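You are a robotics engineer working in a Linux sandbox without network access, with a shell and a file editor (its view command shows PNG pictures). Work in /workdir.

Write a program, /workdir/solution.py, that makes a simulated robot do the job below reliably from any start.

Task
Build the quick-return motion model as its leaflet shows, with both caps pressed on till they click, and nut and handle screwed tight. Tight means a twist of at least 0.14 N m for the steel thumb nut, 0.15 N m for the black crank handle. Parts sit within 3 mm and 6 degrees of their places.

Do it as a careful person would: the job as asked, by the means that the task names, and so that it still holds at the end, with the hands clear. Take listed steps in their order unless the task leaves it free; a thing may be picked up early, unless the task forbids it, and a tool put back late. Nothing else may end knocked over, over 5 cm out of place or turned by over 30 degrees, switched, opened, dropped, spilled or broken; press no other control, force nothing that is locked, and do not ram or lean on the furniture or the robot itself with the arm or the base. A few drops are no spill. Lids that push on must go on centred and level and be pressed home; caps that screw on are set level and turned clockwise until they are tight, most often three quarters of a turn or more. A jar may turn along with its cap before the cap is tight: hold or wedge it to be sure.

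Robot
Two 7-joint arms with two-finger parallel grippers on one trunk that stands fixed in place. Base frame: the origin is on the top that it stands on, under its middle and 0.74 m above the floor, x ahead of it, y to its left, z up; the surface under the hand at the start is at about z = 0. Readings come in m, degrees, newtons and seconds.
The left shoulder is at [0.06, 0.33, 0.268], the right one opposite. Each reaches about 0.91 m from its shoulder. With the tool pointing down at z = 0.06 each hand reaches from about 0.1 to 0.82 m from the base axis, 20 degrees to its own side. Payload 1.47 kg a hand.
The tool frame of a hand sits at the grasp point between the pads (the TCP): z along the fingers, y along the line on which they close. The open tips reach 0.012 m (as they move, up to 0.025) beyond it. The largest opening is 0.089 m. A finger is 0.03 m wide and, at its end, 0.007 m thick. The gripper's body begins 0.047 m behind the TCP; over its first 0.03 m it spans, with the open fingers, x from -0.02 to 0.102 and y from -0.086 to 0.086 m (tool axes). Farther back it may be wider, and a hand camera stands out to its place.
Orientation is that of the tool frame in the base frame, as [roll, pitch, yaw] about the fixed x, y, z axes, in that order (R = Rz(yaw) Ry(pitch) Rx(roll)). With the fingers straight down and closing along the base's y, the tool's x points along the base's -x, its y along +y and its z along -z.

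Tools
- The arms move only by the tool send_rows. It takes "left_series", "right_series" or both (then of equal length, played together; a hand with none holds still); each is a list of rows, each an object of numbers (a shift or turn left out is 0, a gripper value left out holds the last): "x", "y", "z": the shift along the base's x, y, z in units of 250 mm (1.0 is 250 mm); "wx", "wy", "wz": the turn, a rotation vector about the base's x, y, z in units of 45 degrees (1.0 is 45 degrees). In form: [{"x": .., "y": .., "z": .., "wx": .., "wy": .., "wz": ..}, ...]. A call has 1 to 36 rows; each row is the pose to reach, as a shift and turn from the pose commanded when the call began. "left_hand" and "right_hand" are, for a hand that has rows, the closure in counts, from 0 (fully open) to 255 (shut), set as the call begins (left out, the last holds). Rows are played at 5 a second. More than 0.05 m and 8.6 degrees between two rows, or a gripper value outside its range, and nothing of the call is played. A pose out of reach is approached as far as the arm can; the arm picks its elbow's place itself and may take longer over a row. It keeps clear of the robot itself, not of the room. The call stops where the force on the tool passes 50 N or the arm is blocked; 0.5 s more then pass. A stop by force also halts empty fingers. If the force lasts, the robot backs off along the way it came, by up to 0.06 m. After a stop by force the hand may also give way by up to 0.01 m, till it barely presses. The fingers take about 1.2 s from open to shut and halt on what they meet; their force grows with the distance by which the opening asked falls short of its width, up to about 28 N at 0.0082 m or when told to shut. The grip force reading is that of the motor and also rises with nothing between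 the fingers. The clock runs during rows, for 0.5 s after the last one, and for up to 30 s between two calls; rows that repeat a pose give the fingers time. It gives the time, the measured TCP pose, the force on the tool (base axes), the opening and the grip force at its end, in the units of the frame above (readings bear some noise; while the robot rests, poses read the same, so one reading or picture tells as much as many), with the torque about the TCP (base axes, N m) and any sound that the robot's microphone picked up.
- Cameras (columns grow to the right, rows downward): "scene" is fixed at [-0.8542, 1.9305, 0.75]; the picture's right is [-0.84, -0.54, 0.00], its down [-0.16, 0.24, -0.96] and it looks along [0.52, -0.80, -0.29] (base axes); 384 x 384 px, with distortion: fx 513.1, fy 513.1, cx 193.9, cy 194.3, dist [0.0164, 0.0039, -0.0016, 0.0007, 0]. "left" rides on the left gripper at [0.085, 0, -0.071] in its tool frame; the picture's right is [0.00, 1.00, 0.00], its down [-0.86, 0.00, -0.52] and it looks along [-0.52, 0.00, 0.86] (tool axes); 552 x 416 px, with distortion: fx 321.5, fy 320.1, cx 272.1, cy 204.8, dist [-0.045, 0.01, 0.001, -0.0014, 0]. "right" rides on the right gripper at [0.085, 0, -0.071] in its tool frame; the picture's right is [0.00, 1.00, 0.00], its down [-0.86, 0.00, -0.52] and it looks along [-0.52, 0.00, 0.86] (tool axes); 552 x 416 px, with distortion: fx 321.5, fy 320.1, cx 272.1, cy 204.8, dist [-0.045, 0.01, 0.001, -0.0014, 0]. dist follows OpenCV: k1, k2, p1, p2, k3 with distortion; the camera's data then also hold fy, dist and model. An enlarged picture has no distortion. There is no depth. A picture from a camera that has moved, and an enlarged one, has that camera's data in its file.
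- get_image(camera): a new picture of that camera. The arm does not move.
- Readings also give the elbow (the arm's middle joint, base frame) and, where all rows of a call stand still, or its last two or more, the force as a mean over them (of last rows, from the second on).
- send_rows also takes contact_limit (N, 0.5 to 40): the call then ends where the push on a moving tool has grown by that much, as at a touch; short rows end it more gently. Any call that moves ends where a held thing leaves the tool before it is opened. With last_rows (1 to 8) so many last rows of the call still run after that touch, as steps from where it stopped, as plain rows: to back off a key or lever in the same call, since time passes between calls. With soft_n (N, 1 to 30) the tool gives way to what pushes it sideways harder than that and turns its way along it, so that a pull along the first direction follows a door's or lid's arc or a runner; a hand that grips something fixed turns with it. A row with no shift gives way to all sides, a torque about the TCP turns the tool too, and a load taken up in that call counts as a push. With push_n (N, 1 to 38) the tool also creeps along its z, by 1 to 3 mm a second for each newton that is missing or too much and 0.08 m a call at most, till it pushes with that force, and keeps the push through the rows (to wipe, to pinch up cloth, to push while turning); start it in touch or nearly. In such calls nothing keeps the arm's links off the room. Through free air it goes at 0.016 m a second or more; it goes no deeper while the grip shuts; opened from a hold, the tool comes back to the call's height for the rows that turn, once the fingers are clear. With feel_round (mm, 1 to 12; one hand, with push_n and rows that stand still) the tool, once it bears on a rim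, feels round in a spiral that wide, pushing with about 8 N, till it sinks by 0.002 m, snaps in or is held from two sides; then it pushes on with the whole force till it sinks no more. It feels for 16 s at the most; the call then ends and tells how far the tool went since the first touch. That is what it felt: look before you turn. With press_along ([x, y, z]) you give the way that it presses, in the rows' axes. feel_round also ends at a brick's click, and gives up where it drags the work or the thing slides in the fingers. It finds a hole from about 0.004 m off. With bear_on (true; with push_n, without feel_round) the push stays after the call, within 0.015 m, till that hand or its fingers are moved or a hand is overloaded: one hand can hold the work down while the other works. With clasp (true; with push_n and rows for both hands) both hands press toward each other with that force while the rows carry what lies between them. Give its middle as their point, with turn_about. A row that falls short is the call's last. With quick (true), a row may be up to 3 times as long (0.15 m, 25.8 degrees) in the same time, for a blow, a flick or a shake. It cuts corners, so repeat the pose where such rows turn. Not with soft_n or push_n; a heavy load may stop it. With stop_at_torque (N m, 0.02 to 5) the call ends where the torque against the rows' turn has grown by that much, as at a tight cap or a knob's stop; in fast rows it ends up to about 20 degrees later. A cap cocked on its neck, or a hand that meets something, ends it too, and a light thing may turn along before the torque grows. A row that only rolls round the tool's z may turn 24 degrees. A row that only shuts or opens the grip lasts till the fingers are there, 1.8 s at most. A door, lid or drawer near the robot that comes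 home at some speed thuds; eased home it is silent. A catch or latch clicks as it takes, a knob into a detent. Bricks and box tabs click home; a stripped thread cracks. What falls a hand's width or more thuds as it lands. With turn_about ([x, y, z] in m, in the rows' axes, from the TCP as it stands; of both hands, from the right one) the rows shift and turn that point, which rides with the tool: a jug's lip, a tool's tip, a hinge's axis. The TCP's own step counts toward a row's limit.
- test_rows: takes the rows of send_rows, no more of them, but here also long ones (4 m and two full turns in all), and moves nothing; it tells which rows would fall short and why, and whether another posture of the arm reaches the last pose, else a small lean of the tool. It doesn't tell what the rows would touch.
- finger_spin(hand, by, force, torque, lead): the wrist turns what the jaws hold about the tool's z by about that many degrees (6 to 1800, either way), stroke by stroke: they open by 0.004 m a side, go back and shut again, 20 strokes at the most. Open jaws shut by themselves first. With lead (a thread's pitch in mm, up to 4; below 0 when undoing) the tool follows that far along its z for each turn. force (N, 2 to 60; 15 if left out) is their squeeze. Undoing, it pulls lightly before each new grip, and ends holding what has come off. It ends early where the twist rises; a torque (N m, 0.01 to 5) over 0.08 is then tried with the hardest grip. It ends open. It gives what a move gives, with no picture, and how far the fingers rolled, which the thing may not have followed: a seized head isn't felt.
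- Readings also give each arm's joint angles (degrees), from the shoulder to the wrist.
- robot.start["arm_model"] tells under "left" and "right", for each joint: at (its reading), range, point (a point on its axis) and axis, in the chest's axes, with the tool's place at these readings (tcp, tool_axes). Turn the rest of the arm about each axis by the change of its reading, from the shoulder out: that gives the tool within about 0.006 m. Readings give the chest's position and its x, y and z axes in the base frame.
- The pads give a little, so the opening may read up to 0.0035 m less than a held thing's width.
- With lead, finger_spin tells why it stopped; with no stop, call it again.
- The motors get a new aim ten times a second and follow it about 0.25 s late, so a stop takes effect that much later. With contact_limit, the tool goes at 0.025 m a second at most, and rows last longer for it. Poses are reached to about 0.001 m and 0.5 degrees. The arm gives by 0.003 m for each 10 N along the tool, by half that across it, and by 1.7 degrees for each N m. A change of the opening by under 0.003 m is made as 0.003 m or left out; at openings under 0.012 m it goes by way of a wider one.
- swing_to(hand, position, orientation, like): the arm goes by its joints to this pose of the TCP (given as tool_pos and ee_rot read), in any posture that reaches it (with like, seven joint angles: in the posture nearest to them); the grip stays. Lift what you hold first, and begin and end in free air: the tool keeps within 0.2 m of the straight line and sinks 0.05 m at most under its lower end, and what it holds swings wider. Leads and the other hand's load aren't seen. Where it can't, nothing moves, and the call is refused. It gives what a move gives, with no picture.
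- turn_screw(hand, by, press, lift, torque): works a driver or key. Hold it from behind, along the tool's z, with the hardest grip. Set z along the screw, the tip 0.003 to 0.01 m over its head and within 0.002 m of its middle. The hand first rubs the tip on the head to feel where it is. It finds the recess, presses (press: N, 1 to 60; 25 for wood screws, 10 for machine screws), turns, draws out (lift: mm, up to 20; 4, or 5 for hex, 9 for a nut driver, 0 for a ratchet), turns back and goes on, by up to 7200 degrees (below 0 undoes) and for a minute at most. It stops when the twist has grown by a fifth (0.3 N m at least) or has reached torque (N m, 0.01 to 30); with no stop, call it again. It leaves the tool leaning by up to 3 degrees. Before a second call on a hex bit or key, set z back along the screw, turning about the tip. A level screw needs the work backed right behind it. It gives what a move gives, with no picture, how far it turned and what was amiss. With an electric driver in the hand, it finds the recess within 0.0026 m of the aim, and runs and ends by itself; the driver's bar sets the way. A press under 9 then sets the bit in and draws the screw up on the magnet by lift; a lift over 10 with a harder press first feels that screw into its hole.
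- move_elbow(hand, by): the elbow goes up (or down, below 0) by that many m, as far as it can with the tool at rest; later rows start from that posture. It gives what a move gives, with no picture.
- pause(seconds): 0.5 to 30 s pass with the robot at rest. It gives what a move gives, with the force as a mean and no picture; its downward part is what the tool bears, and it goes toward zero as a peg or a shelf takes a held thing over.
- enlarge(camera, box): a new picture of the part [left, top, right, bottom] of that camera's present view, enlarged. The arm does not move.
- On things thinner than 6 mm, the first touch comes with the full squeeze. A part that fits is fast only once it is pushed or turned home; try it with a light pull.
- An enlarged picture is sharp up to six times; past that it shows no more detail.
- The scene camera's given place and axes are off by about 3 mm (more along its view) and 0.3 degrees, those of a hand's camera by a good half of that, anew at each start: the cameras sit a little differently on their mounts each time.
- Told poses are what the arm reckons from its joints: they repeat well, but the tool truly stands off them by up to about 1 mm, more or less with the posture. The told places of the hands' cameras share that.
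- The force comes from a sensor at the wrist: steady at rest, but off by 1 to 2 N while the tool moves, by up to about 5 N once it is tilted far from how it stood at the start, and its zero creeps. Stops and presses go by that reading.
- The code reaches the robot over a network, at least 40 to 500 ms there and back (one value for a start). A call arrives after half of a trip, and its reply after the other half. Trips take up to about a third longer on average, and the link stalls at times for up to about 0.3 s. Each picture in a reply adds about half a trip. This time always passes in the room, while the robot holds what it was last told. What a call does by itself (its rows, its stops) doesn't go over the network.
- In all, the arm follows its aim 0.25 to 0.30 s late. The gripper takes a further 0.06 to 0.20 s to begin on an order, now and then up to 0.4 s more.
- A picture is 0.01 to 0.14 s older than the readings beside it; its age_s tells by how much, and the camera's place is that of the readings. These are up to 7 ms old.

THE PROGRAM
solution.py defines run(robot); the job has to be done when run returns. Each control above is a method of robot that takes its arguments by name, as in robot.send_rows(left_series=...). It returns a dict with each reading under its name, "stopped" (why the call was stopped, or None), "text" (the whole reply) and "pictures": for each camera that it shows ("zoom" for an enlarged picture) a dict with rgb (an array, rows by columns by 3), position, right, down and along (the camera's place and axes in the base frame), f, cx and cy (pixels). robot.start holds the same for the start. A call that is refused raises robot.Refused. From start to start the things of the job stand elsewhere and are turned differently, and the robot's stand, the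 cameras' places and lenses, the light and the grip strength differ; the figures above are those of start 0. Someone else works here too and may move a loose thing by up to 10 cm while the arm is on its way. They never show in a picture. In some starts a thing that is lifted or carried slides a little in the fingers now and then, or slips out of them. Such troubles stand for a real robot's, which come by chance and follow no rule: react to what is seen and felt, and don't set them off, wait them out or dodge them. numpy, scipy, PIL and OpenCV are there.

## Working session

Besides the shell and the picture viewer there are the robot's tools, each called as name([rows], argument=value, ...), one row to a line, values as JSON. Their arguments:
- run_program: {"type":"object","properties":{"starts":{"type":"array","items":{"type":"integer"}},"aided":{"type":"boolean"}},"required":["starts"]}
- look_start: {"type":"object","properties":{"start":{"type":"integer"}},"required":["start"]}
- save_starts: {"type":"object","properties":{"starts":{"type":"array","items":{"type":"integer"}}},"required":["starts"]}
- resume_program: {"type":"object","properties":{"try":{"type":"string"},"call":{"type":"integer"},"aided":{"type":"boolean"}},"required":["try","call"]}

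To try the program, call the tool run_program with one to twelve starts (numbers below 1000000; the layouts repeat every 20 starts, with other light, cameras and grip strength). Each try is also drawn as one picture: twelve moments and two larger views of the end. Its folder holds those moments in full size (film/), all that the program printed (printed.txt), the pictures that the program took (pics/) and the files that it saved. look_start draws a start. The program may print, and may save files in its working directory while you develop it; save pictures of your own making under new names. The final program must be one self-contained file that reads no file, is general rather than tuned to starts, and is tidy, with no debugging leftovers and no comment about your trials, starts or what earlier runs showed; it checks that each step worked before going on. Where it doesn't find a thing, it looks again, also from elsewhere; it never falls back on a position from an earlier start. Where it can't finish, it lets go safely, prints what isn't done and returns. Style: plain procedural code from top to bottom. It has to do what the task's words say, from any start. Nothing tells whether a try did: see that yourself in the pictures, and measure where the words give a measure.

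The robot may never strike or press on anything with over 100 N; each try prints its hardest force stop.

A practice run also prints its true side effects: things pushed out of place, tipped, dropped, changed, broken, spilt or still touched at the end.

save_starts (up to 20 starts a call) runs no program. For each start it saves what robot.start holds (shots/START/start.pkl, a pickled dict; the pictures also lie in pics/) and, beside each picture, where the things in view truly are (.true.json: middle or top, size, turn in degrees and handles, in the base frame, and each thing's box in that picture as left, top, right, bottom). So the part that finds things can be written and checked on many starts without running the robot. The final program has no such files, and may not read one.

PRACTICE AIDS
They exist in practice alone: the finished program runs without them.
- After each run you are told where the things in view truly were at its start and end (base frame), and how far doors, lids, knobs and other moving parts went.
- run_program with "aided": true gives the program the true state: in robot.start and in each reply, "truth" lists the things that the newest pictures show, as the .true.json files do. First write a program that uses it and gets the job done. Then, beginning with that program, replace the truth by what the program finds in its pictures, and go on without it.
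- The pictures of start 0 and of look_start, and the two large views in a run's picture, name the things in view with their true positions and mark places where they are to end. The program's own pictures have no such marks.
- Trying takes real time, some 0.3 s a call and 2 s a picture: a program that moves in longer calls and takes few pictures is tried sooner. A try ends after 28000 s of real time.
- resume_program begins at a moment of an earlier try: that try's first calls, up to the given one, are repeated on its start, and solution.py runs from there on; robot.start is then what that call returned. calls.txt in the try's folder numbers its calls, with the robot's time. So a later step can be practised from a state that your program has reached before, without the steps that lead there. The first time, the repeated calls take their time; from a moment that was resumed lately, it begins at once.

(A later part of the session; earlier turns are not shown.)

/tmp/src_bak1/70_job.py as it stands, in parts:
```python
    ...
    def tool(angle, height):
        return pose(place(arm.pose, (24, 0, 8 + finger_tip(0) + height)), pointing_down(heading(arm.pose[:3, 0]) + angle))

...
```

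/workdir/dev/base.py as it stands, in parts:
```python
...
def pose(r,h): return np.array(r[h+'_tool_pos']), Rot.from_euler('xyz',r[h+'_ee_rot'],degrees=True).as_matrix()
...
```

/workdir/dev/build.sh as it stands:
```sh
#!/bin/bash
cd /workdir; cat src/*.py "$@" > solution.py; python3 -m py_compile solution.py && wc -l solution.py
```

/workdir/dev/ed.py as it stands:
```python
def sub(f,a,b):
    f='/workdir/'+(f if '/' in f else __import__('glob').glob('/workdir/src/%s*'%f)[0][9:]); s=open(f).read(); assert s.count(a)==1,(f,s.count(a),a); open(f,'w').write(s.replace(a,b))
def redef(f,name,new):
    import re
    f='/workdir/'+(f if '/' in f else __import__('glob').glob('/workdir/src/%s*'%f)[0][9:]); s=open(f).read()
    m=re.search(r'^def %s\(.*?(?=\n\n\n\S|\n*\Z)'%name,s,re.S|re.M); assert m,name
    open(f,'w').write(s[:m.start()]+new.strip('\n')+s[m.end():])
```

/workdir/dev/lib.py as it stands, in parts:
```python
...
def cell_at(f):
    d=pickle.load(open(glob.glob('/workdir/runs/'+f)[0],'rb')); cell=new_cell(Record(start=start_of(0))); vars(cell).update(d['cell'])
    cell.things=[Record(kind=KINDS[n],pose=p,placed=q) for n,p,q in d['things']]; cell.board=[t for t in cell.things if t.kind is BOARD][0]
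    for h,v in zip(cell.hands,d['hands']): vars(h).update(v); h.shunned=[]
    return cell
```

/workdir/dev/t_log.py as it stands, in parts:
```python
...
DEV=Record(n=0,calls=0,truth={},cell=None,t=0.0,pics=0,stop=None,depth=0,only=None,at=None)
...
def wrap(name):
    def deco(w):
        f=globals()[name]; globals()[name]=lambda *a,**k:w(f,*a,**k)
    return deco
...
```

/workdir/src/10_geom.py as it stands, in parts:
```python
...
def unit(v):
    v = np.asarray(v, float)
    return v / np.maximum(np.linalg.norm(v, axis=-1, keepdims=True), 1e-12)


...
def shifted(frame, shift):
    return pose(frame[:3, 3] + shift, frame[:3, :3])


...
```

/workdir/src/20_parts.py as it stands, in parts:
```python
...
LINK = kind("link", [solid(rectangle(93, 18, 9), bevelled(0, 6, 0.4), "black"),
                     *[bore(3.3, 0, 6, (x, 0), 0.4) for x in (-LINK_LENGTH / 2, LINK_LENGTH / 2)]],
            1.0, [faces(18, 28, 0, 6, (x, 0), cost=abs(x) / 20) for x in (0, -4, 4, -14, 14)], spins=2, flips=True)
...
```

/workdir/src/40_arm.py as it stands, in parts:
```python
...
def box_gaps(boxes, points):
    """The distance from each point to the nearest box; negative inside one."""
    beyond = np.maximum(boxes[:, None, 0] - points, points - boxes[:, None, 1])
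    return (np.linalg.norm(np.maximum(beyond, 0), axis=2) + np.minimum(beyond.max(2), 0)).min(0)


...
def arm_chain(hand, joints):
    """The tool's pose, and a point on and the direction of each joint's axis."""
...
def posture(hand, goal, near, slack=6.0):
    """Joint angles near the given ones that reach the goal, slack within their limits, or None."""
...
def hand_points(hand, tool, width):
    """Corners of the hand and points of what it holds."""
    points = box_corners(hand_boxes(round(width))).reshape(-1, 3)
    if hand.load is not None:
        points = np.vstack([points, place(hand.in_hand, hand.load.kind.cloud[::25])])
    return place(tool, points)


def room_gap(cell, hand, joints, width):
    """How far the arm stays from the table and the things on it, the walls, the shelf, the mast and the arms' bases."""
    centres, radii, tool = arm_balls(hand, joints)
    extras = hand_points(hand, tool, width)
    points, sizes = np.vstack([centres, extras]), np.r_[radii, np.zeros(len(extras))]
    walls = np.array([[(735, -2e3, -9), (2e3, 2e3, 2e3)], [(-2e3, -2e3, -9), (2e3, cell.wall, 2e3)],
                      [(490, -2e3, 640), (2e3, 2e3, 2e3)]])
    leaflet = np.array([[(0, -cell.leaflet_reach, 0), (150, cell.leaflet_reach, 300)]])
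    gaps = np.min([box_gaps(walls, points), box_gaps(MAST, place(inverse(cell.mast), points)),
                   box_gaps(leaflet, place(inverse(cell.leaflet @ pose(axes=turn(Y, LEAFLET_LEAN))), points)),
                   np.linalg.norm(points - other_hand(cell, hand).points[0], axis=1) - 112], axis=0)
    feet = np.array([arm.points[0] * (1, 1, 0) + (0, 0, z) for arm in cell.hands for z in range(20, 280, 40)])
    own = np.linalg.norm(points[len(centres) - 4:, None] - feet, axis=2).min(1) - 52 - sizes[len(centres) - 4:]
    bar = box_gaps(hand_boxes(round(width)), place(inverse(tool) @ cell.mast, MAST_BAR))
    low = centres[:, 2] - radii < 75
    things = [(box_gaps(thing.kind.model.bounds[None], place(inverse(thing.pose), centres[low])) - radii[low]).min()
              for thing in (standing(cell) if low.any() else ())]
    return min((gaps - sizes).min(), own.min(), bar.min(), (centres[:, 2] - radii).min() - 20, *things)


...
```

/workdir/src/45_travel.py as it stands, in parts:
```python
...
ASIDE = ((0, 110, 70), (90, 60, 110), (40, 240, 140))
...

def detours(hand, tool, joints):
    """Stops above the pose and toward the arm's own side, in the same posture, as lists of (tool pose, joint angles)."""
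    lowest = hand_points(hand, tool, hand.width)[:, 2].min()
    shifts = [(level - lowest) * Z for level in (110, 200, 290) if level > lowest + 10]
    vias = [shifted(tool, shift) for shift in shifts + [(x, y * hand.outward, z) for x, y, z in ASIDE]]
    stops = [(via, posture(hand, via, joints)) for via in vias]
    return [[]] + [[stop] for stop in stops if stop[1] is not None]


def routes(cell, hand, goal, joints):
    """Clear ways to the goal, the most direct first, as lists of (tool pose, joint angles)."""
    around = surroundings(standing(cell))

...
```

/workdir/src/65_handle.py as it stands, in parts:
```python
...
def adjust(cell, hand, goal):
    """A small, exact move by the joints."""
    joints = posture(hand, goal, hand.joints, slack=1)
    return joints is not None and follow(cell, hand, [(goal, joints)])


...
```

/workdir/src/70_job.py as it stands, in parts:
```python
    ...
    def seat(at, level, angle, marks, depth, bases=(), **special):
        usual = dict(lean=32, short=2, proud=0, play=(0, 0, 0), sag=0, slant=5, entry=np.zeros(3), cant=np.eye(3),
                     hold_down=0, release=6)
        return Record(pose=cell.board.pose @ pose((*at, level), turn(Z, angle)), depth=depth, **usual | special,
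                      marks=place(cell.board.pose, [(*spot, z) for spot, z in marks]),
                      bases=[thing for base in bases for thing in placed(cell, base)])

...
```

```bash
cd /workdir && grep -n "def spread" -A10 src/10_geom.py && cat > /tmp/e.py <<'EOF'
exec(open('/workdir/dev/ed.py').read())
sub('40','''    """How far the arm stays from the table and the things on it, the walls, the shelf, the mast and the arms' bases."""''',
'''    """How far the arm stays from the table and the things on it, the walls, the shelf, the mast and the robot itself."""''')
sub('40','''    bar = box_gaps(hand_boxes''','''    shoulder = np.linalg.norm(centres[-4:] - centres[0], axis=1) - 160
    bar = box_gaps(hand_boxes''')
sub('40','''own.min(), bar.min(),''','''own.min(), shoulder.min(), bar.min(),''')
redef('45','detours','''def detours(hand, tool, joints):
    """Stops out from the arm's base, above the pose and toward the arm's own side, in the same posture.

    They come as lists of (tool pose, joint angles).
    """
    lowest, out = hand_points(hand, tool, hand.width)[:, 2].min(), (tool[:3, 3] - hand.points[0]) * (1, 1, 0)
    shifts = [120 * unit(out) + 50 * Z] * bool(np.linalg.norm(out) < 200)
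    shifts += [(level - lowest) * Z for level in (110, 200, 290) if level > lowest + 10]
    vias = [shifted(tool, shift) for shift in shifts + [(x, y * hand.outward, z) for x, y, z in ASIDE]]
    stops = [(via, posture(hand, via, joints)) for via in vias]
    return [[]] + [[stop] for stop in stops if stop[1] is not None]
''')
EOF
python3 /tmp/e.py && dev/build.sh dev/t_log.py && python3 dev/q22.py | cut -c1-170
```

```text
165:def spread(starts, ends, step):
166-    """Points along segments, with the number of each point's segment and the length that it stands for."""
167-    lengths = np.linalg.norm(ends - starts, axis=1)
168-    counts = np.where(lengths > 0.01, np.maximum(np.round(lengths / step), 1), 0).astype(int)
169-    index = np.repeat(np.arange(len(starts)), counts)
170-    share = (np.arange(len(index)) - (np.cumsum(counts) - counts)[index] + 0.5) / counts[index]
171-    return starts[index] + share[:, None] * (ends - starts)[index], index, lengths[index] / counts[index]
172-
173-
174-def edges_and_skin(body, step):
175-    """Rows of (point, tangent, two face normals, length) along the edges, and of (point, normal) on the faces."""
2715 solution.py
blocked at [191.4 304.2 140.3]
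    [ -11.  -59.    0.  173.   13.   82. -146.] sh [169. 153. 147. 151. 164. 166. 159. 162. 162.]  up 111  hand-sh 96 hand-up 96 room 11
    [ -15.  -12.    0.  154. -166.  -57.   25.] sh [227. 227. 233. 246. 264. 256. 219. 184. 162.]  up 162  hand-sh 96 hand-up 96 room 8
bad [174.2 292.7 118.8]
bad [151.1 258.7  75.5]
bad [170.6 288.3  70.2]
good [155.  256.9  73.9]
    [ -42.  -13.   70.  158. -164.  -43.  160.] sh [214. 211. 216. 227. 244. 237. 206. 178. 168.]  up 154  hand-sh 116 hand-up 116 room 18
stuck [144.  262.5 139.9]
good [158.3 297.   30.4]
    [ 17.  -1.   0. 164.   1.  62.  90.] sh [196. 189. 190. 199. 214. 223. 228. 239. 244.]  up 139  hand-sh 153 hand-up 153 room 7
    [-13.  40.  35. 139. 161. -55. -64.] sh [271. 280. 294. 312. 334. 329. 295. 262. 244.]  up 195  hand-sh 153 hand-up 153 room 7
good [190.5 278.5 120. ]
    [   6.  -49.    0.  173.   10.   75. -156.] sh [171. 156. 150. 154. 168. 172. 169. 176. 179.]  up 113  hand-sh 91 hand-up 91 room 20
    [ -34.   -6.   35.  151. -166.  -54.   12.] sh [235. 236. 245. 259. 277. 270. 233. 199. 179.]  up 170  hand-sh 91 hand-up 91 room 25
good [188.  273.  307.6]
    [   6.  -53.    0.  143.    9.  108. -153.] sh [258. 265. 277. 294. 315. 312. 287. 265. 239.]  up 186  hand-sh 100 hand-up 100 room 51
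```

```bash
cd /workdir && python3 - <<'EOF'
exec(open('/workdir/dev/lib.py').read())
cell=cell_at('040_start65/c0162.pkl'); h=cell.hands[0]
print(h.points.round(1), h.axes.round(2))
for j in ([0,0,0,110,0,70,0],[60,-40,30,150,0,70,0]): print(arm_chain(h,np.array(j,float))[1][:3].round(1))
EOF
```

```text
[[ 60.1 330.  268. ]
 [ 60.1 330.  268. ]
 [ 13.7 368.6 554.7]
 [ 59.8 345.9 565.3]
 [369.7 187.4 518.7]
 [369.7 187.4 518.7]
 [437.  152.  421.8]] [[ 0.    0.   -1.  ]
 [ 0.64  0.77  0.  ]
 [ 0.16 -0.13 -0.98]
 [ 0.45  0.89 -0.05]
 [-0.83  0.44  0.35]
 [ 0.47  0.89 -0.  ]
 [-0.    0.    1.  ]]
[[ 60.1 330.  268. ]
 [ 60.1 330.  268. ]
 [ 60.1 330.  561. ]]
[[ 60.1 330.  268. ]
 [ 60.1 330.  268. ]
 [-34.  493.1 492.4]]
```

```bash
cd /workdir && sed -i 's/np.linalg.norm(centres\[-4:\] - centres\[0\], axis=1) - 160/np.linalg.norm(centres[-4:] - hand.points[0], axis=1) - 160/' src/40_arm.py && dev/build.sh dev/t_log.py && python3 dev/q22.py | cut -c1-170 | grep -o "^[a-z].*\|room.*" && (timeout 560 python3 dev/q21.py 0 12 > /tmp/a.txt & timeout 560 python3 dev/mock.py 3 14 5 11 13 16 > /tmp/b.txt; wait; cat /tmp/a.txt /tmp/b.txt | cut -c1-260)
```

```text
2715 solution.py
blocked at [191.4 304.2 140.3]
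room 2
bad [174.2 292.7 118.8]
bad [151.1 258.7  75.5]
bad [170.6 288.3  70.2]
good [155.  256.9  73.9]
room 8
stuck [144.  262.5 139.9]
good [158.3 297.   30.4]
room 7
room 7
good [190.5 278.5 120. ]
room 9
room 19
good [188.  273.  307.6]
room 51
0 ok L17 push cap [101. 260.] r81 84s shove True [-12. -46.   0.] r3.1p15 [gap -6 123 lift [ 89. 207. 111.] l15 [  17.   43.   75.  121.  -59.   44. -153.]] lay 0 r0.6
1 ok L9 link [ 91. -95.] r132 2s r1.9
2 ok L16 slide block [124. 386.] r85 19s shove True [24. 42.  0.] shove True [34. 34.  0.] l3.9p15
3 ok L16 timing pin [147. 401.] r112 2s l6.0+11p30
4 ok L14 curved arrow [ 133. -248.] r110 66s shove True [ 0. 48.  0.] r3.2p15
5 ok L13 thumb nut [96.  3.] r96 5s l2.0p15 lay 0 l0.2
6 FAIL LATE L8 link [ 122. -252.] r100 150s shove True [ 0. 26.  0.] [Tl noroute] [Tr noroute] shove True [25. -7.  0.] shove True [-7. 25.  0.] shove True [-13. -23.   0.] [Tl noroute] [Tr noroute] shove True [-26
7 ok L18 push cap [75. 54.] r92 20s l2.6p15 lay 0 l0.6
8 ok L14 guide rail [ 77. -47.] r90 8s r3.4
9 ok L8 double arrow [ 110. -421.] r104 96s r5.7+11p30 lay 0 r1.0 r1.7 l5.9+11p30
10 ok L15 curved arrow [ 140. -417.] r118 66s shove True [  0. -48.   0.] shove True [-42. -24.   0.] r2.2 lay 0 l2.1
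11 ok L2 timing pin [139. 349.] r81 3s l6.7+11p45
3 30s 176 | whe r1.2 | pin l0.8 | arm l3.9+11 | blo l2.8 | rai r1.0 | rai r0.9 | ram l1.4 | lin r1.7p15 | cap l0.6 [Tl noroute] | cap l3.1 | han l1.5 | nut shove True [25.  7.  0.] l2.3p15 lay 0 r0.3 | arr r2.3+11 | arr r2.0
14 42s 175 | whe l2.7p15 | pin l0.8 | arm l1.0 | blo l2.7 | rai r1.0 | rai r2.4p90 l4.9p150 [gap 82 -16 set_fingers [406. -55. 207.] l90 [ 16.  -6.   0. 163. 128.  75. -72.]] 25s | ram r1.0 | lin r0.8 | cap r1.3 | cap l0.7 | han r1.5 | nut l2.7p30 lay 5 r0.3 |
5 22s 165 | whe l0.8 | pin | arm l4.0+11 | blo r4.8+11p30 lay 0 r2.7 | rai r1.0 | rai r1.2 | ram r0.8 | lin r1.4p15 | cap r1.0 | cap l0.7 | han l0.4 | nut l0.6 | arr r2.2 | arr l2.7
11 37s 179 | whe l0.9 | pin l0.8 | arm l2.9 | blo l4.8p75 lay 15 l2.8 | rai r2.2p15 | rai r3.9p15 | ram l3.1p45 lay 0 l1.1 | lin r0.6 | cap r1.1 | cap l1.1 | han l1.5 | nut l1.9p15 lay 0 l0.2 | arr r1.2 | arr r2.0
13 17s 161 | whe r2.5p15 | pin l0.8 | arm l2.2 | blo l3.1 | rai r1.0 | rai r1.5 | ram l1.6 | lin r0.5 | cap r1.2 | cap l0.8 | han l0.4 | nut l1.7 | arr r1.1 | arr r1.6
16 16s 161 | whe l0.9 | pin r0.7 | arm l1.0 | blo l2.8 | rai r0.9 | rai r0.8 | ram | lin r0.5 | cap r1.1 | cap l0.9 | han l1.5 | nut r0.7 | arr r1.1 | arr r2.1
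```

```bash
cd /workdir && cat dev/conf.py && grep -n "shoulder = " src/40_arm.py && dev/build.sh dev/t_log.py
```

```text
DEV.resume='/workdir/runs/040_start65/c0162.pkl'; DEV.stop=BLOCK
153:    shoulder = np.linalg.norm(centres[-4:] - hand.points[0], axis=1) - 160
2715 solution.py
```

resume_program(try="040_start65", call=162, aided=true)

```text
start 65: the program ran to its end; ended at 475 s after 101 calls; force stops 0; side effects: none; picture: runs/042_start65/film.png
truly, at the start (base frame, m): motion board middle [0.271, -0.044, 0.028], turned -89.0 degrees; blue crank wheel middle [0.282, 0.282, 0.027], turned -91.0 degrees; orange timing pin middle [0.513, 0.258, 0.026], turned -29.0 degrees; yellow slotted arm middle [0.269, 0.392, 0.025], turned 13.0 degrees; brass slide block middle [0.194, 0.253, 0.011], turned -42.0 degrees; guide rail middle [0.33, -0.29, 0.015], turned 157.0 degrees; guide rail middle [0.318, -0.395, 0.015], turned -94.0 degrees; green ram middle [0.437, -0.481, 0.03], turned -71.0 degrees; curved red arrow middle [0.208, -0.269, 0.014], turned -153.0 degrees; double red arrow middle [0.491, -0.351, 0.012], turned -148.0 degrees; white push cap middle [0.541, 0.316, 0.007], turned -179.0 degrees; white push cap middle [0.287, 0.152, 0.007], turned 6.0 degrees; steel thumb nut middle [0.375, 0.277, 0.015], turned 91.0 degrees; black crank handle middle [0.467, 0.359, 0.019], turned -98.0 degrees; parts board middle [0.321, -0.36, 0.009], turned -91.0 degrees; parts board middle [0.356, 0.319, 0.014], turned -88.0 degrees
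truly, at the end (base frame, m): motion board middle [0.271, -0.044, 0.028], turned -89.0 degrees; blue crank wheel middle [0.302, -0.014, 0.038], turned -90.0 degrees; orange timing pin middle [0.269, -0.014, 0.026], turned -31.0 degrees; yellow slotted arm middle [0.324, -0.013, 0.048], turned -76.0 degrees; brass slide block middle [0.324, -0.014, 0.042], turned 104.0 degrees; guide rail middle [0.33, -0.29, 0.015], turned 157.0 degrees; guide rail middle [0.318, -0.395, 0.015], turned -94.0 degrees; green ram middle [0.437, -0.481, 0.03], turned -71.0 degrees; black link middle [0.235, -0.437, 0.021], turned -1.0 degrees; curved red arrow middle [0.208, -0.269, 0.014], turned -153.0 degrees; double red arrow middle [0.491, -0.351, 0.012], turned -148.0 degrees; white push cap middle [0.541, 0.316, 0.007], turned -179.0 degrees; white push cap middle [0.287, 0.152, 0.007], turned 6.0 degrees; steel thumb nut middle [0.375, 0.277, 0.015], turned 91.0 degrees; black crank handle middle [0.467, 0.359, 0.019], turned -98.0 degrees; parts board middle [0.356, 0.319, 0.014], turned -88.0 degrees
Not fitted: guide rail, guide rail, ram, link, push cap, push cap, crank handle, thumb nut, double arrow, curved arrow
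```

```bash
cd /workdir && grep -v "adjust" runs/042_start65/log.txt | cut -c1-170 | head -70; echo "DEV.resume='/workdir/runs/040_start83/c0339.pkl'; DEV.stop=LINK" > dev/conf.py; grep -n STEP runs/040_start83/log.txt
```

```text
 162    0 STEP slide block 0
 166  256  inspect slide block True [194.2 252.6  11.1] s0.63 err [ 0.2 -0.4  0.1] tilt 33/33 cpu 1.5
 166  256  plan right cost 5.72 open +7 pitch 30 lean 22 yaw -30 at [0.  8.5 8.2] cpu 1.3
 169  266  grip False w 88.8/20.0
 174  276  inspect slide block False [194.2 252.6  11.1] s0.00 err [ 50.2 -53.4   6.1] tilt 33/0 cpu 3.1
 185  297  inspect slide block True [144.5 305.1   6. ] s0.62 err [ 0.5 -0.9  1. ] tilt 0/0 cpu 2.2
 185  297  plan right cost 6.65 open +7 pitch 30 lean 30 yaw -33 at [0.  3.8 8.4] cpu 3.6
 185  297  plan left cost 5.44 open +7 pitch 30 lean 30 yaw -33 at [0.  3.8 8.4] cpu 3.6
 191  318    . send_rows {'contact_limit': 5} |  {'left hand out of reach, approached as far as the arm can': "row 6 (row 6: the arm would meet the robot's body; short by
 192  320    . send_rows {'contact_limit': 5} |  {'left hand out of reach, approached as far as the arm can': "row 4 (row 4: the arm would meet the robot's body; short by
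 192  320   advance left 28.5 F [0.1 0.5 0.2] off [11.91, -7.72]
 194  323  grip False w 88.8/20.0
 199  333  inspect slide block True [143.4 305.5   4.7] s0.69 err [-0.6 -0.5 -0.3] tilt 0/0 cpu 2.5
 199  333  plan None cpu 3.3
 204  354   advance left -0.1 F [-0.1  1.4  1.3] off [-0.17, -0.42]
 205  357    . send_rows {'push_n': 4} |  {} at [157.4 296.4  30.2] F [-0.3, 0.4, 4.0] M [-0.18, -0.11, 0.15] w 0.0 rot [-135.0, 0.0, 73.4] 
 206  365    . send_rows {'push_n': 4} |  {} at [157.1 248.3  30.3] F [0.1, 1.8, 2.0] M [-0.21, -0.1, 0.16] w 0.0 rot [-135.0, 0.0, 73.4] 
 209  370  SHOVE True
 214  382  inspect slide block True [147.4 260.2   6.3] s0.63 err [ 1.4 -0.8  1.3] tilt 0/0 cpu 1.8
 214  382  plan left cost 4.59 open +18 pitch 30 lean 30 yaw -35 at [0.  3.8 8.4] cpu 3.9
 220  398   advance left -0.1 F [-0.2  0.6  0.4] off [-0.33, 0.13]
 221  399  grip True w 19.9/20.0
 224  404   load e0.63 d [0.25, -0.01, 0.44] [-0.   0.3  0. ] err [ 0.5 -0.6  0. ] tilt 1/0 cpu 0.3
 227  413   advance left 1.0 F [0.1 0.6 0.8] off [0.44, -0.24]
 231  420  put_down True [448.  -13.9  77.6] lean 30
 236  427  inspect slide block True [439.8 -44.5   5. ] s0.58 err [-0.2  0.5  0. ] tilt 0/0 cpu 1.4
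 236  427  plan right cost 3.35 open +18 pitch 0 lean 0 yaw 75 at [0.  0.  4.5] cpu 2.9
 242  442   advance left 0.5 F [-0.3  0.7 -0.1] off [-0.26, -0.0]
 243  444  grip True w 19.9/20.0
 246  449   load e0.74 d [-0.17, -0.0, -0.06] [ 0.   0.7 -0. ] err [-0.8  0.3  0.6] tilt 1/0 cpu 0.3
 250  453   seat True board e0.72 d[-0.6 -0.6  0.2] wheel e0.68 d[-0.6 -0.3 -0. ] d arm e0.72 d[-0.5 -1.1  0.1] cpu 0.3
 252  455   load e0.76 d [0.01, -0.01, 0.01] [-0.  -0.1  0. ] err [-1.3  0.6 -0.4] tilt 0/1 cpu 0.3
 254  462   advance left 1.0 F [-0.1  0.9 -0.3] off [-0.06, -0.16]
 254  462   slide_on True short 4 height -1.0 goal z 67.0 err [-0.7  0.4 -3.4] tilt 0/1
 261  471   true_pose e0.72 d [-0.2 -0.1  0.4] [0.1 0.  0. ] err [-0.8  0.2 -0. ] tilt 0/0 arm [0]
 261  471  seated True e0.38 d [-0.2 -0.4  0. ] truth vs seat err [-0.7  0.4 -0.4] tilt 0/0
 263  475 END real 187 cpu 39 rss 229
4:  67   99 STEP crank wheel 0
20: 102  156 STEP timing pin 0
36: 133  206 STEP slotted arm 0
55: 200  288 STEP slide block 0
69: 229  336 STEP guide rail 0
84: 268  389 STEP guide rail 1
99: 307  441 STEP ram 0
113: 339  493 STEP link 0
353: 732 1134 STEP push cap 0
```

```bash
cd /workdir && cat dev/conf.py && dev/build.sh dev/t_log.py && sed -n 113,160p runs/040_start83/log.txt | cut -c1-200
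```

```text
DEV.resume='/workdir/runs/040_start83/c0339.pkl'; DEV.stop=LINK
2715 solution.py
 339  493 STEP link 0
 344  501  inspect link True [ 230.5 -324.3   21.6] s0.52 err [ 0.5 -0.3  0.6] tilt 0/0 cpu 2.0
 344  501  plan right cost 1.67 open +18 pitch 15 lean 15 yaw -12 at [ 1.6 -0.  -2.8] cpu 0.8
 348  510   adjust True res [-0.38, -0.25, -0.22] 0.10
 350  516   advance left -0.3 F [ 0.3  0.2 -0.1] off [0.04, -0.38]
 351  517  grip True w 18.0/18.0
 354  522   load e0.74 d [-0.03, -0.07, 0.17] [-0.1 -0.2 -0.1] err [ 0.6 -0.4  0.4] tilt 0/0 cpu 0.3
 356  525   seat True board e0.67 d[-0.  -1.2  0.4] cpu 0.1
 358  529   adjust True res [0.16, -0.1, -0.62] 0.14
 360  535   advance left 1.4 F [-1.3  2.   6.4] off [0.15, 0.17]
 361  537    . send_rows {'push_n': 8} |  {} at [391.2   7.8  68.9] F [0.1, 0.6, 7.1] M [0.07, 0.11, 0.03] w 0.0 rot [-179.9, 0.1, 138.1] 
 362  539    . send_rows {'push_n': 15} |  {} at [391.2   7.6  68.9] F [-1.1, 2.1, 16.2] M [0.05, -0.01, 0.04] w 0.0 rot [179.8, -0.1, 138.1] 
 362  539   steady True left height -0.6 [-1.1  2.1 16.2]
 367  545   seat True board e0.59 d[-0.2  0.9 -0.2] d arm e0.65 d[ 0.4  0.8 -0.4] ram e0.53 d[ 0.3  1.3 -0.8] cpu 0.8
 369  548   load e0.64 d [0.03, 0.04, -0.02] [ 0.  0. -0.] err [-0.3 -0.8  0.2] tilt 0/0 cpu 0.3
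 370  550   adjust True res [-0.4, 0.36, -0.43] 0.11
 371  552   advance left -0.1 F [-0.1  0.1 -0.2] off [-0.3, -0.24]
 372  553   adjust True res [-0.24, -0.27, 0.17] 0.07
 373  556    . send_rows {'contact_limit': 6} | row 6 (right hand): TOUCH {} at [209.7  33.2  77.7] F [0.1, 0.0, -0.2] M [-0.03, 0.01, 0.01] w 18.0 rot [-179.9, 10.1, -89.3] 
 373  556   advance left 2.3 F [ 0.1  0.  -0.2] off [-0.34, -0.37]
 373  556  SET_IN False
 373  556   slide_on False short 0 height 10.6 goal z 67.1 err [ 0.   0.  -9.5] tilt 0/5
 375  558   load e0.63 d [0.0, -0.0, 0.01] [0.  0.  0.1] err [ 0.2 -0.2 -0.5] tilt 5/5 cpu 0.2
 376  560   adjust True res [-0.2, 0.1, -0.5] 0.00
 380  565   seat True board e0.71 d[-0.2 -0.4 -0. ] cpu 0.1
 382  569   adjust True res [0.1, -0.51, -0.12] 0.19
 384  574   advance left 1.9 F [0.1 0.6 3.1] off [0.12, -0.33]
 385  577    . send_rows {'push_n': 8} |  {} at [391.5   7.   69.1] F [0.3, 1.2, 9.4] M [0.1, 0.14, 0.0] w 0.0 rot [179.9, 0.0, 137.6] 
 386  579    . send_rows {'push_n': 15} |  {} at [391.5   7.   69.1] F [1.1, -0.6, 13.8] M [0.05, 0.13, 0.05] w 0.0 rot [-180.0, 0.0, 137.6] 
 386  579   steady True left height -0.2 [ 1.1 -0.6 13.8]
 391  582   seat True board e0.53 d[ 0.  -0.1  0.1] d arm e0.72 d[-0.1 -0.4  0.1] ram e0.53 d[ 0.1  0.6 -0.3] cpu 0.7
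 393  585   load e0.70 d [-0.01, -0.02, 0.02] [-0.  -0.  -0.1] err [-0.7  0.3  0.4] tilt 0/0 cpu 0.2
 394  587   adjust True res [-0.53, 0.1, -0.08] 0.12
 395  589   advance left 0.1 F [-0.1  0.2  0. ] off [-0.33, -0.2]
 396  590   adjust True res [-0.02, 0.37, 0.22] 0.08
 397  592   advance left 2.1 F [-0.9 -1.5  4.4] off [0.08, 0.27]
 397  592  SET_IN False
 397  592   slide_on False short 0 height 10.5 goal z 67.1 err [-0.3 -0.3 -9.5] tilt 0/4
 399  595   load e0.74 d [-0.02, -0.02, 0.03] [-0.  0.  0.] err [-0.4 -0.3  0.1] tilt 5/4 cpu 0.2
 400  597   adjust True res [-0.2, 0.1, -0.8] 0.10
 404  602   seat True board e0.71 d[-0.2 -0.4 -0.2] cpu 0.1
 406  606   adjust True res [0.24, -0.31, 0.17] 0.15
 408  611   advance left 2.0 F [ 0.4 -0.5  5. ] off [-0.01, -0.51]
 409  613    . send_rows {'push_n': 8} |  {} at [390.9   6.9  69.1] F [-0.9, 1.2, 9.7] M [0.17, 0.14, 0.01] w 0.0 rot [180.0, 0.0, 138.0] 
 410  616    . send_rows {'push_n': 15} |  {} at [391.    6.6  69.1] F [1.1, 0.5, 14.3] M [0.13, 0.05, 0.0] w 0.0 rot [179.9, 0.0, 138.0] 
 410  616   steady True left height -0.1 [ 1.1  0.5 14.3]
 415  619   seat True board e0.54 d[0.3 0.6 0.4] d arm e0.69 d[0.4 0.9 0.1] ram e0.52 d[ 0.1  0.5 -0.2] cpu 0.9
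 417  622   load e0.73 d [0.02, -0.0, -0.02] [-0.  0.  0.] err [ 0.5 -0.3  0.1] tilt 0/0 cpu 0.3
```

resume_program(try="040_start83", call=339, aided=true)

```text
start 83: the program ran to its end; ended at 583 s after 50 calls; force stops 0; side effects: none; picture: runs/043_start83/film.png
truly, at the start (base frame, m): motion board middle [0.292, 0.062, 0.028], turned 171.0 degrees; blue crank wheel middle [0.247, 0.284, 0.027], turned -176.0 degrees; orange timing pin middle [0.324, 0.248, 0.026], turned 38.0 degrees; yellow slotted arm middle [0.278, 0.448, 0.025], turned -146.0 degrees; brass slide block middle [0.343, 0.401, 0.013], turned 75.0 degrees; guide rail middle [0.282, -0.153, 0.015], turned -102.0 degrees; guide rail middle [0.424, -0.373, 0.015], turned -65.0 degrees; green ram middle [0.263, -0.273, 0.03], turned 166.0 degrees; black link middle [0.23, -0.324, 0.021], turned -12.0 degrees; curved red arrow middle [0.443, -0.238, 0.014], turned -176.0 degrees; double red arrow middle [0.26, -0.392, 0.012], turned -106.0 degrees; white push cap middle [0.438, 0.514, 0.01], turned -150.0 degrees; white push cap middle [0.409, 0.343, 0.015], turned -107.0 degrees; steel thumb nut middle [0.524, 0.307, 0.01], turned 76.0 degrees; black crank handle middle [0.528, 0.459, 0.015], turned 109.0 degrees; parts board middle [0.33, -0.266, 0.009], turned -102.0 degrees
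truly, at the end (base frame, m): motion board middle [0.292, 0.062, 0.028], turned 171.0 degrees; blue crank wheel middle [0.316, 0.026, 0.038], turned 172.0 degrees; orange timing pin middle [0.321, 0.058, 0.026], turned -30.0 degrees; yellow slotted arm middle [0.312, 0.004, 0.049], turned -177.0 degrees; brass slide block middle [0.313, 0.004, 0.042], turned 3.0 degrees; guide rail middle [0.234, 0.108, 0.023], turned -9.0 degrees; guide rail middle [0.195, 0.114, 0.023], turned -9.0 degrees; green ram middle [0.209, 0.073, 0.038], turned 171.0 degrees; black link middle [0.21, 0.036, 0.046], turned -90.0 degrees; curved red arrow middle [0.443, -0.238, 0.014], turned -176.0 degrees; double red arrow middle [0.26, -0.392, 0.012], turned -106.0 degrees; white push cap middle [0.438, 0.514, 0.01], turned -150.0 degrees; white push cap middle [0.409, 0.343, 0.015], turned -107.0 degrees; steel thumb nut middle [0.524, 0.307, 0.01], turned 76.0 degrees; black crank handle middle [0.528, 0.459, 0.015], turned 109.0 degrees; parts board middle [0.356, 0.375, 0.014], turned -90.0 degrees
Not fitted: push cap, push cap, crank handle, thumb nut, double arrow, curved arrow
```

```bash
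cd /workdir && sed -n 8,80p runs/043_start83/log.txt | cut -c1-180
```

```text
 356  523   seat True board e0.67 d[-0.3 -1.2  0.1] cpu 0.1
 358  527   adjust True res [0.17, 0.13, -0.12] 0.26
 360  533   advance left 1.8 F [-1.3  2.   6.6] off [-0.04, 0.1]
 361  535    . send_rows {'push_n': 8} |  {} at [390.7   7.7  69. ] F [-0.7, 1.5, 10.2] M [0.1, 0.1, 0.02] w 0.0 rot [179.8, 0.0, 138.0] 
 362  537    . send_rows {'push_n': 15} |  {} at [390.7   7.8  69. ] F [-0.4, 0.7, 13.5] M [0.13, 0.05, 0.03] w 0.0 rot [-179.9, 0.0, 138.0] 
 362  537   steady True left height -0.2 [-0.4  0.7 13.5]
 367  543   seat True board e0.49 d[0.2 0.7 0.2] d arm e0.66 d[0.7 0.6 0.2] ram e0.52 d[ 0.7  1.1 -0.6] cpu 0.8
 369  546   load e0.65 d [0.01, 0.0, 0.04] [0.  0.  0.1] err [ 0.2  0.6 -0.8] tilt 0/0 cpu 0.2
 370  548   adjust True res [-0.45, -0.44, -0.64] 0.11
 371  550   advance left 0.8 F [ 0.  -0.1 -0.2] off [-0.25, -0.14]
 372  552   adjust True res [-0.25, -0.02, -0.14] 0.11
 373  553   advance left 0.7 F [ 0.1 -0.1 -0.3] off [0.15, 0.08]
 374  555   adjust True res [-0.07, -0.39, -0.4] 0.26
 375  557   advance left 0.8 F [0.2 0.4 0.6] off [0.33, -0.29]
 375  557   slide_on True short 0 height -1.2 goal z 67.4 err [0.1 0.7 0.5] tilt 0/0
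 379  564   adjust True res [0.0, -0.1, -0.5] 0.10
 387  576   true_pose e0.38 d [-0.5 -0.6 -0.1] [ 1.6  0.  -0.7] err [-0.4  0.1  2.4] tilt 2/7 arm [5]
 387  576  seated True e0.33 d [-0.5 -0.6 -0. ] truth vs seat err [0.1 0.7 2.5] tilt 0/7
 389  583 END real 186 cpu 6 rss 186
```

```bash
cd /workdir && cat > dev/conf.py <<'EOF'
DEV.resume='/workdir/runs/040_start83/c0339.pkl'; DEV.stop=LINK
@wrap('set_in')
def _(f,cell,hand,seat,tool):
    seat.entry=seat.entry+2.6*seat.pose[:3,0]
    return f(cell,hand,seat,tool)
EOF
dev/build.sh dev/t_log.py
```

```text
2715 solution.py
```

resume_program(try="040_start83", call=339, aided=true)

```text
start 83: the program ran to its end; ended at 586 s after 49 calls; force stops 0; side effects: none; picture: runs/044_start83/film.png
truly, at the start (base frame, m): motion board middle [0.292, 0.062, 0.028], turned 171.0 degrees; blue crank wheel middle [0.247, 0.284, 0.027], turned -176.0 degrees; orange timing pin middle [0.324, 0.248, 0.026], turned 38.0 degrees; yellow slotted arm middle [0.278, 0.448, 0.025], turned -146.0 degrees; brass slide block middle [0.343, 0.401, 0.013], turned 75.0 degrees; guide rail middle [0.282, -0.153, 0.015], turned -102.0 degrees; guide rail middle [0.424, -0.373, 0.015], turned -65.0 degrees; green ram middle [0.263, -0.273, 0.03], turned 166.0 degrees; black link middle [0.23, -0.324, 0.021], turned -12.0 degrees; curved red arrow middle [0.443, -0.238, 0.014], turned -176.0 degrees; double red arrow middle [0.26, -0.392, 0.012], turned -106.0 degrees; white push cap middle [0.438, 0.514, 0.01], turned -150.0 degrees; white push cap middle [0.409, 0.343, 0.015], turned -107.0 degrees; steel thumb nut middle [0.524, 0.307, 0.01], turned 76.0 degrees; black crank handle middle [0.528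, 0.459, 0.015], turned 109.0 degrees; parts board middle [0.33, -0.266, 0.009], turned -102.0 degrees
truly, at the end (base frame, m): motion board middle [0.292, 0.062, 0.028], turned 171.0 degrees; blue crank wheel middle [0.316, 0.026, 0.038], turned 172.0 degrees; orange timing pin middle [0.321, 0.058, 0.026], turned -30.0 degrees; yellow slotted arm middle [0.313, 0.004, 0.049], turned -177.0 degrees; brass slide block middle [0.313, 0.004, 0.042], turned 3.0 degrees; guide rail middle [0.234, 0.108, 0.023], turned -9.0 degrees; guide rail middle [0.195, 0.114, 0.023], turned -9.0 degrees; green ram middle [0.209, 0.075, 0.038], turned 171.0 degrees; black link middle [0.21, 0.037, 0.048], turned -89.0 degrees; curved red arrow middle [0.443, -0.238, 0.014], turned -176.0 degrees; double red arrow middle [0.26, -0.392, 0.012], turned -106.0 degrees; white push cap middle [0.438, 0.514, 0.01], turned -150.0 degrees; white push cap middle [0.409, 0.343, 0.015], turned -107.0 degrees; steel thumb nut middle [0.524, 0.307, 0.01], turned 76.0 degrees; black crank handle middle [0.528, 0.459, 0.015], turned 109.0 degrees; parts board middle [0.356, 0.375, 0.014], turned -90.0 degrees
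Not fitted: push cap, push cap, crank handle, thumb nut, double arrow, curved arrow
```

```bash
cd /workdir && sed -n 14,80p runs/044_start83/log.txt | cut -c1-180
```

```text
 366  543   seat True board e0.42 d[-0.7  2.4 -0.7] d arm e0.53 d[ 0.2  2.3 -0.4] ram e0.43 d[-0.7  2.1 -1.2] cpu 5.0
 368  550   load e0.64 d [0.0, 0.01, 0.02] [0. 0. 0.] err [ 0.1  0.5 -0.5] tilt 0/0 cpu 0.2
 369  551   adjust True res [-0.09, 0.17, 0.25] 0.11
 370  554   advance left -0.3 F [-0.2  0.4  0.2] off [0.23, 2.57]
 371  555   adjust True res [0.32, 0.68, -0.25] 0.11
 372  557   advance left 0.3 F [-0.5  0.1 -0.2] off [0.42, -0.32]
 373  558   adjust True res [-0.23, 0.24, -0.22] 0.14
 374  561   advance left 1.8 F [-0.6 -1.3  3.2] off [0.17, 0.24]
 374  561   slide_on True short 0 height -0.2 goal z 66.9 err [-0.3  0.1 -0.2] tilt 0/0
 378  567   adjust True res [-0.1, 0.4, -0.9] 0.10
 386  580   true_pose e0.67 d [-0.  -0.3 -0.5] [ 1.5 -0.3 -0.3] err [-0.3 -0.1 -0.7] tilt 2/2 arm [1]
 386  580  seated True e0.41 d [-0.3 -0.4 -0. ] truth vs seat err [-0.3  0.1 -0.2] tilt 0/2
 388  586 END real 190 cpu 10 rss 185
```

```bash
cd /workdir && cat > dev/conf.py <<'EOF'
DEV.resume='/workdir/runs/040_start83/c0339.pkl'; DEV.stop=LINK
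@wrap('set_in')
def _(f,cell,hand,seat,tool):
    b=2.6*seat.pose[:3,0]; seat.entry=seat.entry+b; adjust(cell,hand,shifted(hand.tool,b))
    return f(cell,hand,seat,tool)
EOF
dev/build.sh dev/t_log.py
```

```text
2715 solution.py
```

resume_program(try="040_start83", call=339, aided=true)

```text
start 83: the program ran to its end; ended at 664 s after 101 calls; force stops 0; side effects: none; picture: runs/045_start83/film.png
truly, at the start (base frame, m): motion board middle [0.292, 0.062, 0.028], turned 171.0 degrees; blue crank wheel middle [0.247, 0.284, 0.027], turned -176.0 degrees; orange timing pin middle [0.324, 0.248, 0.026], turned 38.0 degrees; yellow slotted arm middle [0.278, 0.448, 0.025], turned -146.0 degrees; brass slide block middle [0.343, 0.401, 0.013], turned 75.0 degrees; guide rail middle [0.282, -0.153, 0.015], turned -102.0 degrees; guide rail middle [0.424, -0.373, 0.015], turned -65.0 degrees; green ram middle [0.263, -0.273, 0.03], turned 166.0 degrees; black link middle [0.23, -0.324, 0.021], turned -12.0 degrees; curved red arrow middle [0.443, -0.238, 0.014], turned -176.0 degrees; double red arrow middle [0.26, -0.392, 0.012], turned -106.0 degrees; white push cap middle [0.438, 0.514, 0.01], turned -150.0 degrees; white push cap middle [0.409, 0.343, 0.015], turned -107.0 degrees; steel thumb nut middle [0.524, 0.307, 0.01], turned 76.0 degrees; black crank handle middle [0.528, 0.459, 0.015], turned 109.0 degrees; parts board middle [0.33, -0.266, 0.009], turned -102.0 degrees
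truly, at the end (base frame, m): motion board middle [0.292, 0.062, 0.028], turned 171.0 degrees; blue crank wheel middle [0.316, 0.026, 0.038], turned 172.0 degrees; orange timing pin middle [0.321, 0.058, 0.026], turned -30.0 degrees; yellow slotted arm middle [0.312, 0.004, 0.049], turned -177.0 degrees; brass slide block middle [0.313, 0.004, 0.042], turned 3.0 degrees; guide rail middle [0.234, 0.108, 0.023], turned -9.0 degrees; guide rail middle [0.195, 0.114, 0.023], turned -9.0 degrees; green ram middle [0.209, 0.074, 0.038], turned 170.0 degrees; black link middle [0.21, 0.036, 0.046], turned -90.0 degrees; curved red arrow middle [0.443, -0.238, 0.014], turned -176.0 degrees; double red arrow middle [0.26, -0.392, 0.012], turned -106.0 degrees; white push cap middle [0.438, 0.514, 0.01], turned -150.0 degrees; white push cap middle [0.409, 0.343, 0.015], turned -107.0 degrees; steel thumb nut middle [0.524, 0.307, 0.01], turned 76.0 degrees; black crank handle middle [0.528, 0.459, 0.015], turned 109.0 degrees; parts board middle [0.356, 0.375, 0.014], turned -90.0 degrees
Not fitted: push cap, push cap, crank handle, thumb nut, double arrow, curved arrow
```

```bash
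cd /workdir && sed -n 14,80p runs/045_start83/log.txt | cut -c1-180
```

```text
 366  543   seat True board e0.52 d[-0.   0.7  0.2] d arm e0.68 d[0.5 1.  0.1] ram e0.53 d[ 0.6  1.2 -0.7] cpu 0.7
 368  546   load e0.65 d [-0.0, 0.01, 0.06] [0.  0.  0.1] err [-0.1 -0.1 -0.4] tilt 0/0 cpu 0.2
 369  547   adjust True res [-0.26, -0.28, -0.07] 0.24
 370  548   adjust True res [-0.13, -0.1, 0.5] 0.00
 371  551    . send_rows {'contact_limit': 6} | row 10 (right hand): TOUCH {} at [209.8  31.1  84.6] F [0.1, 0.2, 0.5] M [0.01, -0.01, 0.0] w 18.0 rot [-179.8, 10.9, -89.4] 
 371  551   advance left 3.8 F [0.1 0.2 0.5] off [-0.29, -0.08]
 372  552   adjust True res [-0.59, -0.48, -0.3] 0.24
 373  553   adjust True res [0.09, 0.02, -0.2] 0.24
 374  556    . send_rows {'contact_limit': 6} | row 10 (right hand): TOUCH {} at [210.5  30.   84.7] F [0.0, 0.4, 0.5] M [0.04, 0.0, -0.01] w 18.0 rot [-179.7, 11.0, -89.4] 
 374  556   advance left 3.9 F [0.  0.4 0.5] off [0.39, 0.52]
 375  557   adjust True res [-0.01, 0.12, -0.3] 0.17
 376  558   adjust True res [-0.77, 0.32, -0.4] 0.17
 377  561    . send_rows {'contact_limit': 6} | row 10 (right hand): TOUCH {} at [210.   33.4  84.8] F [-0.2, -0.5, 1.1] M [0.07, 0.0, 0.0] w 18.0 rot [-179.8, 10.6, -89.4] 
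 377  561   advance left 4.0 F [-0.2 -0.5  1.1] off [-0.07, 0.52]
 378  562   adjust True res [-0.47, 0.32, -0.3] 0.17
 379  564   adjust True res [0.01, -0.21, -0.1] 0.20
 380  566    . send_rows {'contact_limit': 6} | row 10 (right hand): TOUCH {} at [212.   31.8  85. ] F [0.1, 0.5, 0.7] M [0.03, 0.02, 0.0] w 18.0 rot [-179.8, 10.7, -89.3] 
 380  566   advance left 4.2 F [0.1 0.5 0.7] off [0.21, 0.59]
 381  568   adjust True res [-0.09, -0.11, -0.2] 0.16
 382  568   adjust True res [0.11, 0.24, 0.1] 0.19
 383  572    . send_rows {'contact_limit': 6} | row 10 (right hand): TOUCH {} at [208.6  31.6  84.8] F [-0.3, -0.1, 0.8] M [0.07, -0.02, -0.01] w 18.0 rot [-179.7, 10.9, -89.1] 
 383  572   advance left 4.0 F [-0.3 -0.1  0.8] off [0.21, 0.44]
 384  572   adjust True res [0.11, -0.16, -0.1] 0.41
 385  574   adjust True res [0.26, 0.02, -0.3] 0.41
 386  576    . send_rows {'contact_limit': 6} | row 10 (right hand): TOUCH {} at [210.3  28.   84.9] F [0.0, 0.2, 0.9] M [0.02, 0.0, 0.0] w 18.0 rot [-179.7, 10.9, -89.0] 
 386  576   advance left 4.1 F [0.  0.2 0.9] off [0.16, 0.22]
 387  578   adjust True res [-0.34, -0.28, 0.3] 0.40
 388  578   adjust True res [-0.45, -0.28, -0.3] 0.30
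 389  582    . send_rows {'contact_limit': 6} | row 10 (right hand): TOUCH {} at [210.2  34.9  84.5] F [-0.1, -0.4, 1.4] M [0.06, 0.05, 0.02] w 18.0 rot [-179.8, 10.8, -89.5] 
 389  582   advance left 3.7 F [-0.1 -0.4  1.4] off [0.15, 0.32]
 390  583   adjust True res [0.05, 0.12, -0.3] 0.30
 390  583  SET_IN False
 390  583   slide_on False short 0 height 22.4 goal z 67.5 err [  0.2  -0.9 -22.4] tilt 0/4
 392  585   load e0.64 d [0.0, -0.01, -0.01] [ 0.  -0.3  0. ] err [-0.4  0.   0.2] tilt 4/4 cpu 0.2
 393  587   adjust True res [-0.1, 0.1, -0.6] 0.00
 397  592   seat True board e0.69 d[-0.  -0.9 -0.1] cpu 0.1
 399  596   adjust True res [0.07, 0.02, 0.19] 0.14
 401  601   advance left 1.9 F [-0.5  2.   6.2] off [0.37, -0.61]
 402  604    . send_rows {'push_n': 8} |  {} at [391.7   7.3  69.1] F [1.0, 0.3, 7.0] M [0.12, 0.14, 0.02] w 0.0 rot [-180.0, 0.1, 137.9] 
 403  606    . send_rows {'push_n': 15} |  {} at [391.7   7.3  69.1] F [0.5, -0.6, 14.2] M [0.09, 0.06, 0.03] w 0.0 rot [180.0, 0.0, 137.8] 
 403  606   steady True left height -0.1 [ 0.5 -0.6 14.2]
 408  609   seat True board e0.49 d[0.1 0.3 0.2] d arm e0.67 d[ 0.2  0.1 -0.1] ram e0.50 d[ 0.8  4.2 -0.1] cpu 0.7
 410  612   load e0.72 d [0.03, 0.01, -0.04] [-0.  0. -0.] err [-0.2  0.4 -0.4] tilt 0/0 cpu 0.2
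 411  614   adjust True res [-0.35, -0.3, 0.25] 0.22
 412  614   adjust True res [-0.33, 0.6, 0.0] 0.10
 413  617    . send_rows {'contact_limit': 6} | row 10 (right hand): TOUCH {} at [210.5  34.6  84.7] F [0.4, 0.2, 0.3] M [0.0, 0.06, -0.01] w 18.0 rot [-179.8, 10.7, -89.4] 
 413  617   advance left 3.9 F [0.4 0.2 0.3] off [-0.39, -0.1]
 414  618   adjust True res [-0.39, -0.2, 0.1] 0.18
 415  620   adjust True res [0.19, -0.31, 0.0] 0.18
 416  623    . send_rows {'contact_limit': 6} | row 10 (right hand): TOUCH {} at [211.3  33.5  84.8] F [0.2, 0.2, 0.8] M [0.05, 0.0, -0.02] w 18.0 rot [-179.8, 10.5, -89.3] 
 416  623   advance left 4.0 F [0.2 0.2 0.8] off [0.39, 0.49]
 417  624   adjust True res [0.09, -0.01, -0.1] 0.10
 418  625   adjust True res [-0.36, 0.1, 0.1] 0.22
 419  627   advance left -0.3 F [ 0.3 -0.3 -0.1] off [-0.46, 0.2]
 420  628   adjust True res [0.21, 0.21, -0.55] 0.22
 421  630   advance left 2.0 F [-1.1 -1.1  4. ] off [0.01, -0.49]
 422  632   adjust True res [-0.09, 0.11, 0.1] 0.22
 423  633   adjust True res [-0.31, -0.29, 0.1] 0.22
 424  634   advance left 0.2 F [ 0.2  0.3 -0.2] off [-0.11, -0.09]
 425  636   adjust True res [-0.43, 0.04, 0.26] 0.23
 426  639   advance left 0.8 F [-0.4 -0.9  2.3] off [0.17, 0.14]
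 426  639   slide_on True short 0 height -1.2 goal z 67.5 err [ 0.3 -0.5  0.7] tilt 0/0
 430  645   adjust True res [0.0, 0.4, -0.4] 0.00
 438  658   true_pose e0.40 d [-0.5  0.1 -0.1] [ 1.1  0.1 -0.4] err [-0.3  0.6  2.6] tilt 1/6 arm [4]
 438  658  seated True e0.30 d [-0.5  0.1  0. ] truth vs seat err [0.3 0.5 2.7] tilt 0/6
 440  664 END real 422 cpu 8 rss 186
```

```bash
cd /workdir && : > dev/conf.py && dev/build.sh dev/t_log.py && rm -rf bak/src9 && cp -r src bak/src9 && df -h /workdir | tail -1 && du -sh runs
```

```text
2715 solution.py
/dev/vda        252G  4.4G   77G   6% /
2.9G	runs
```

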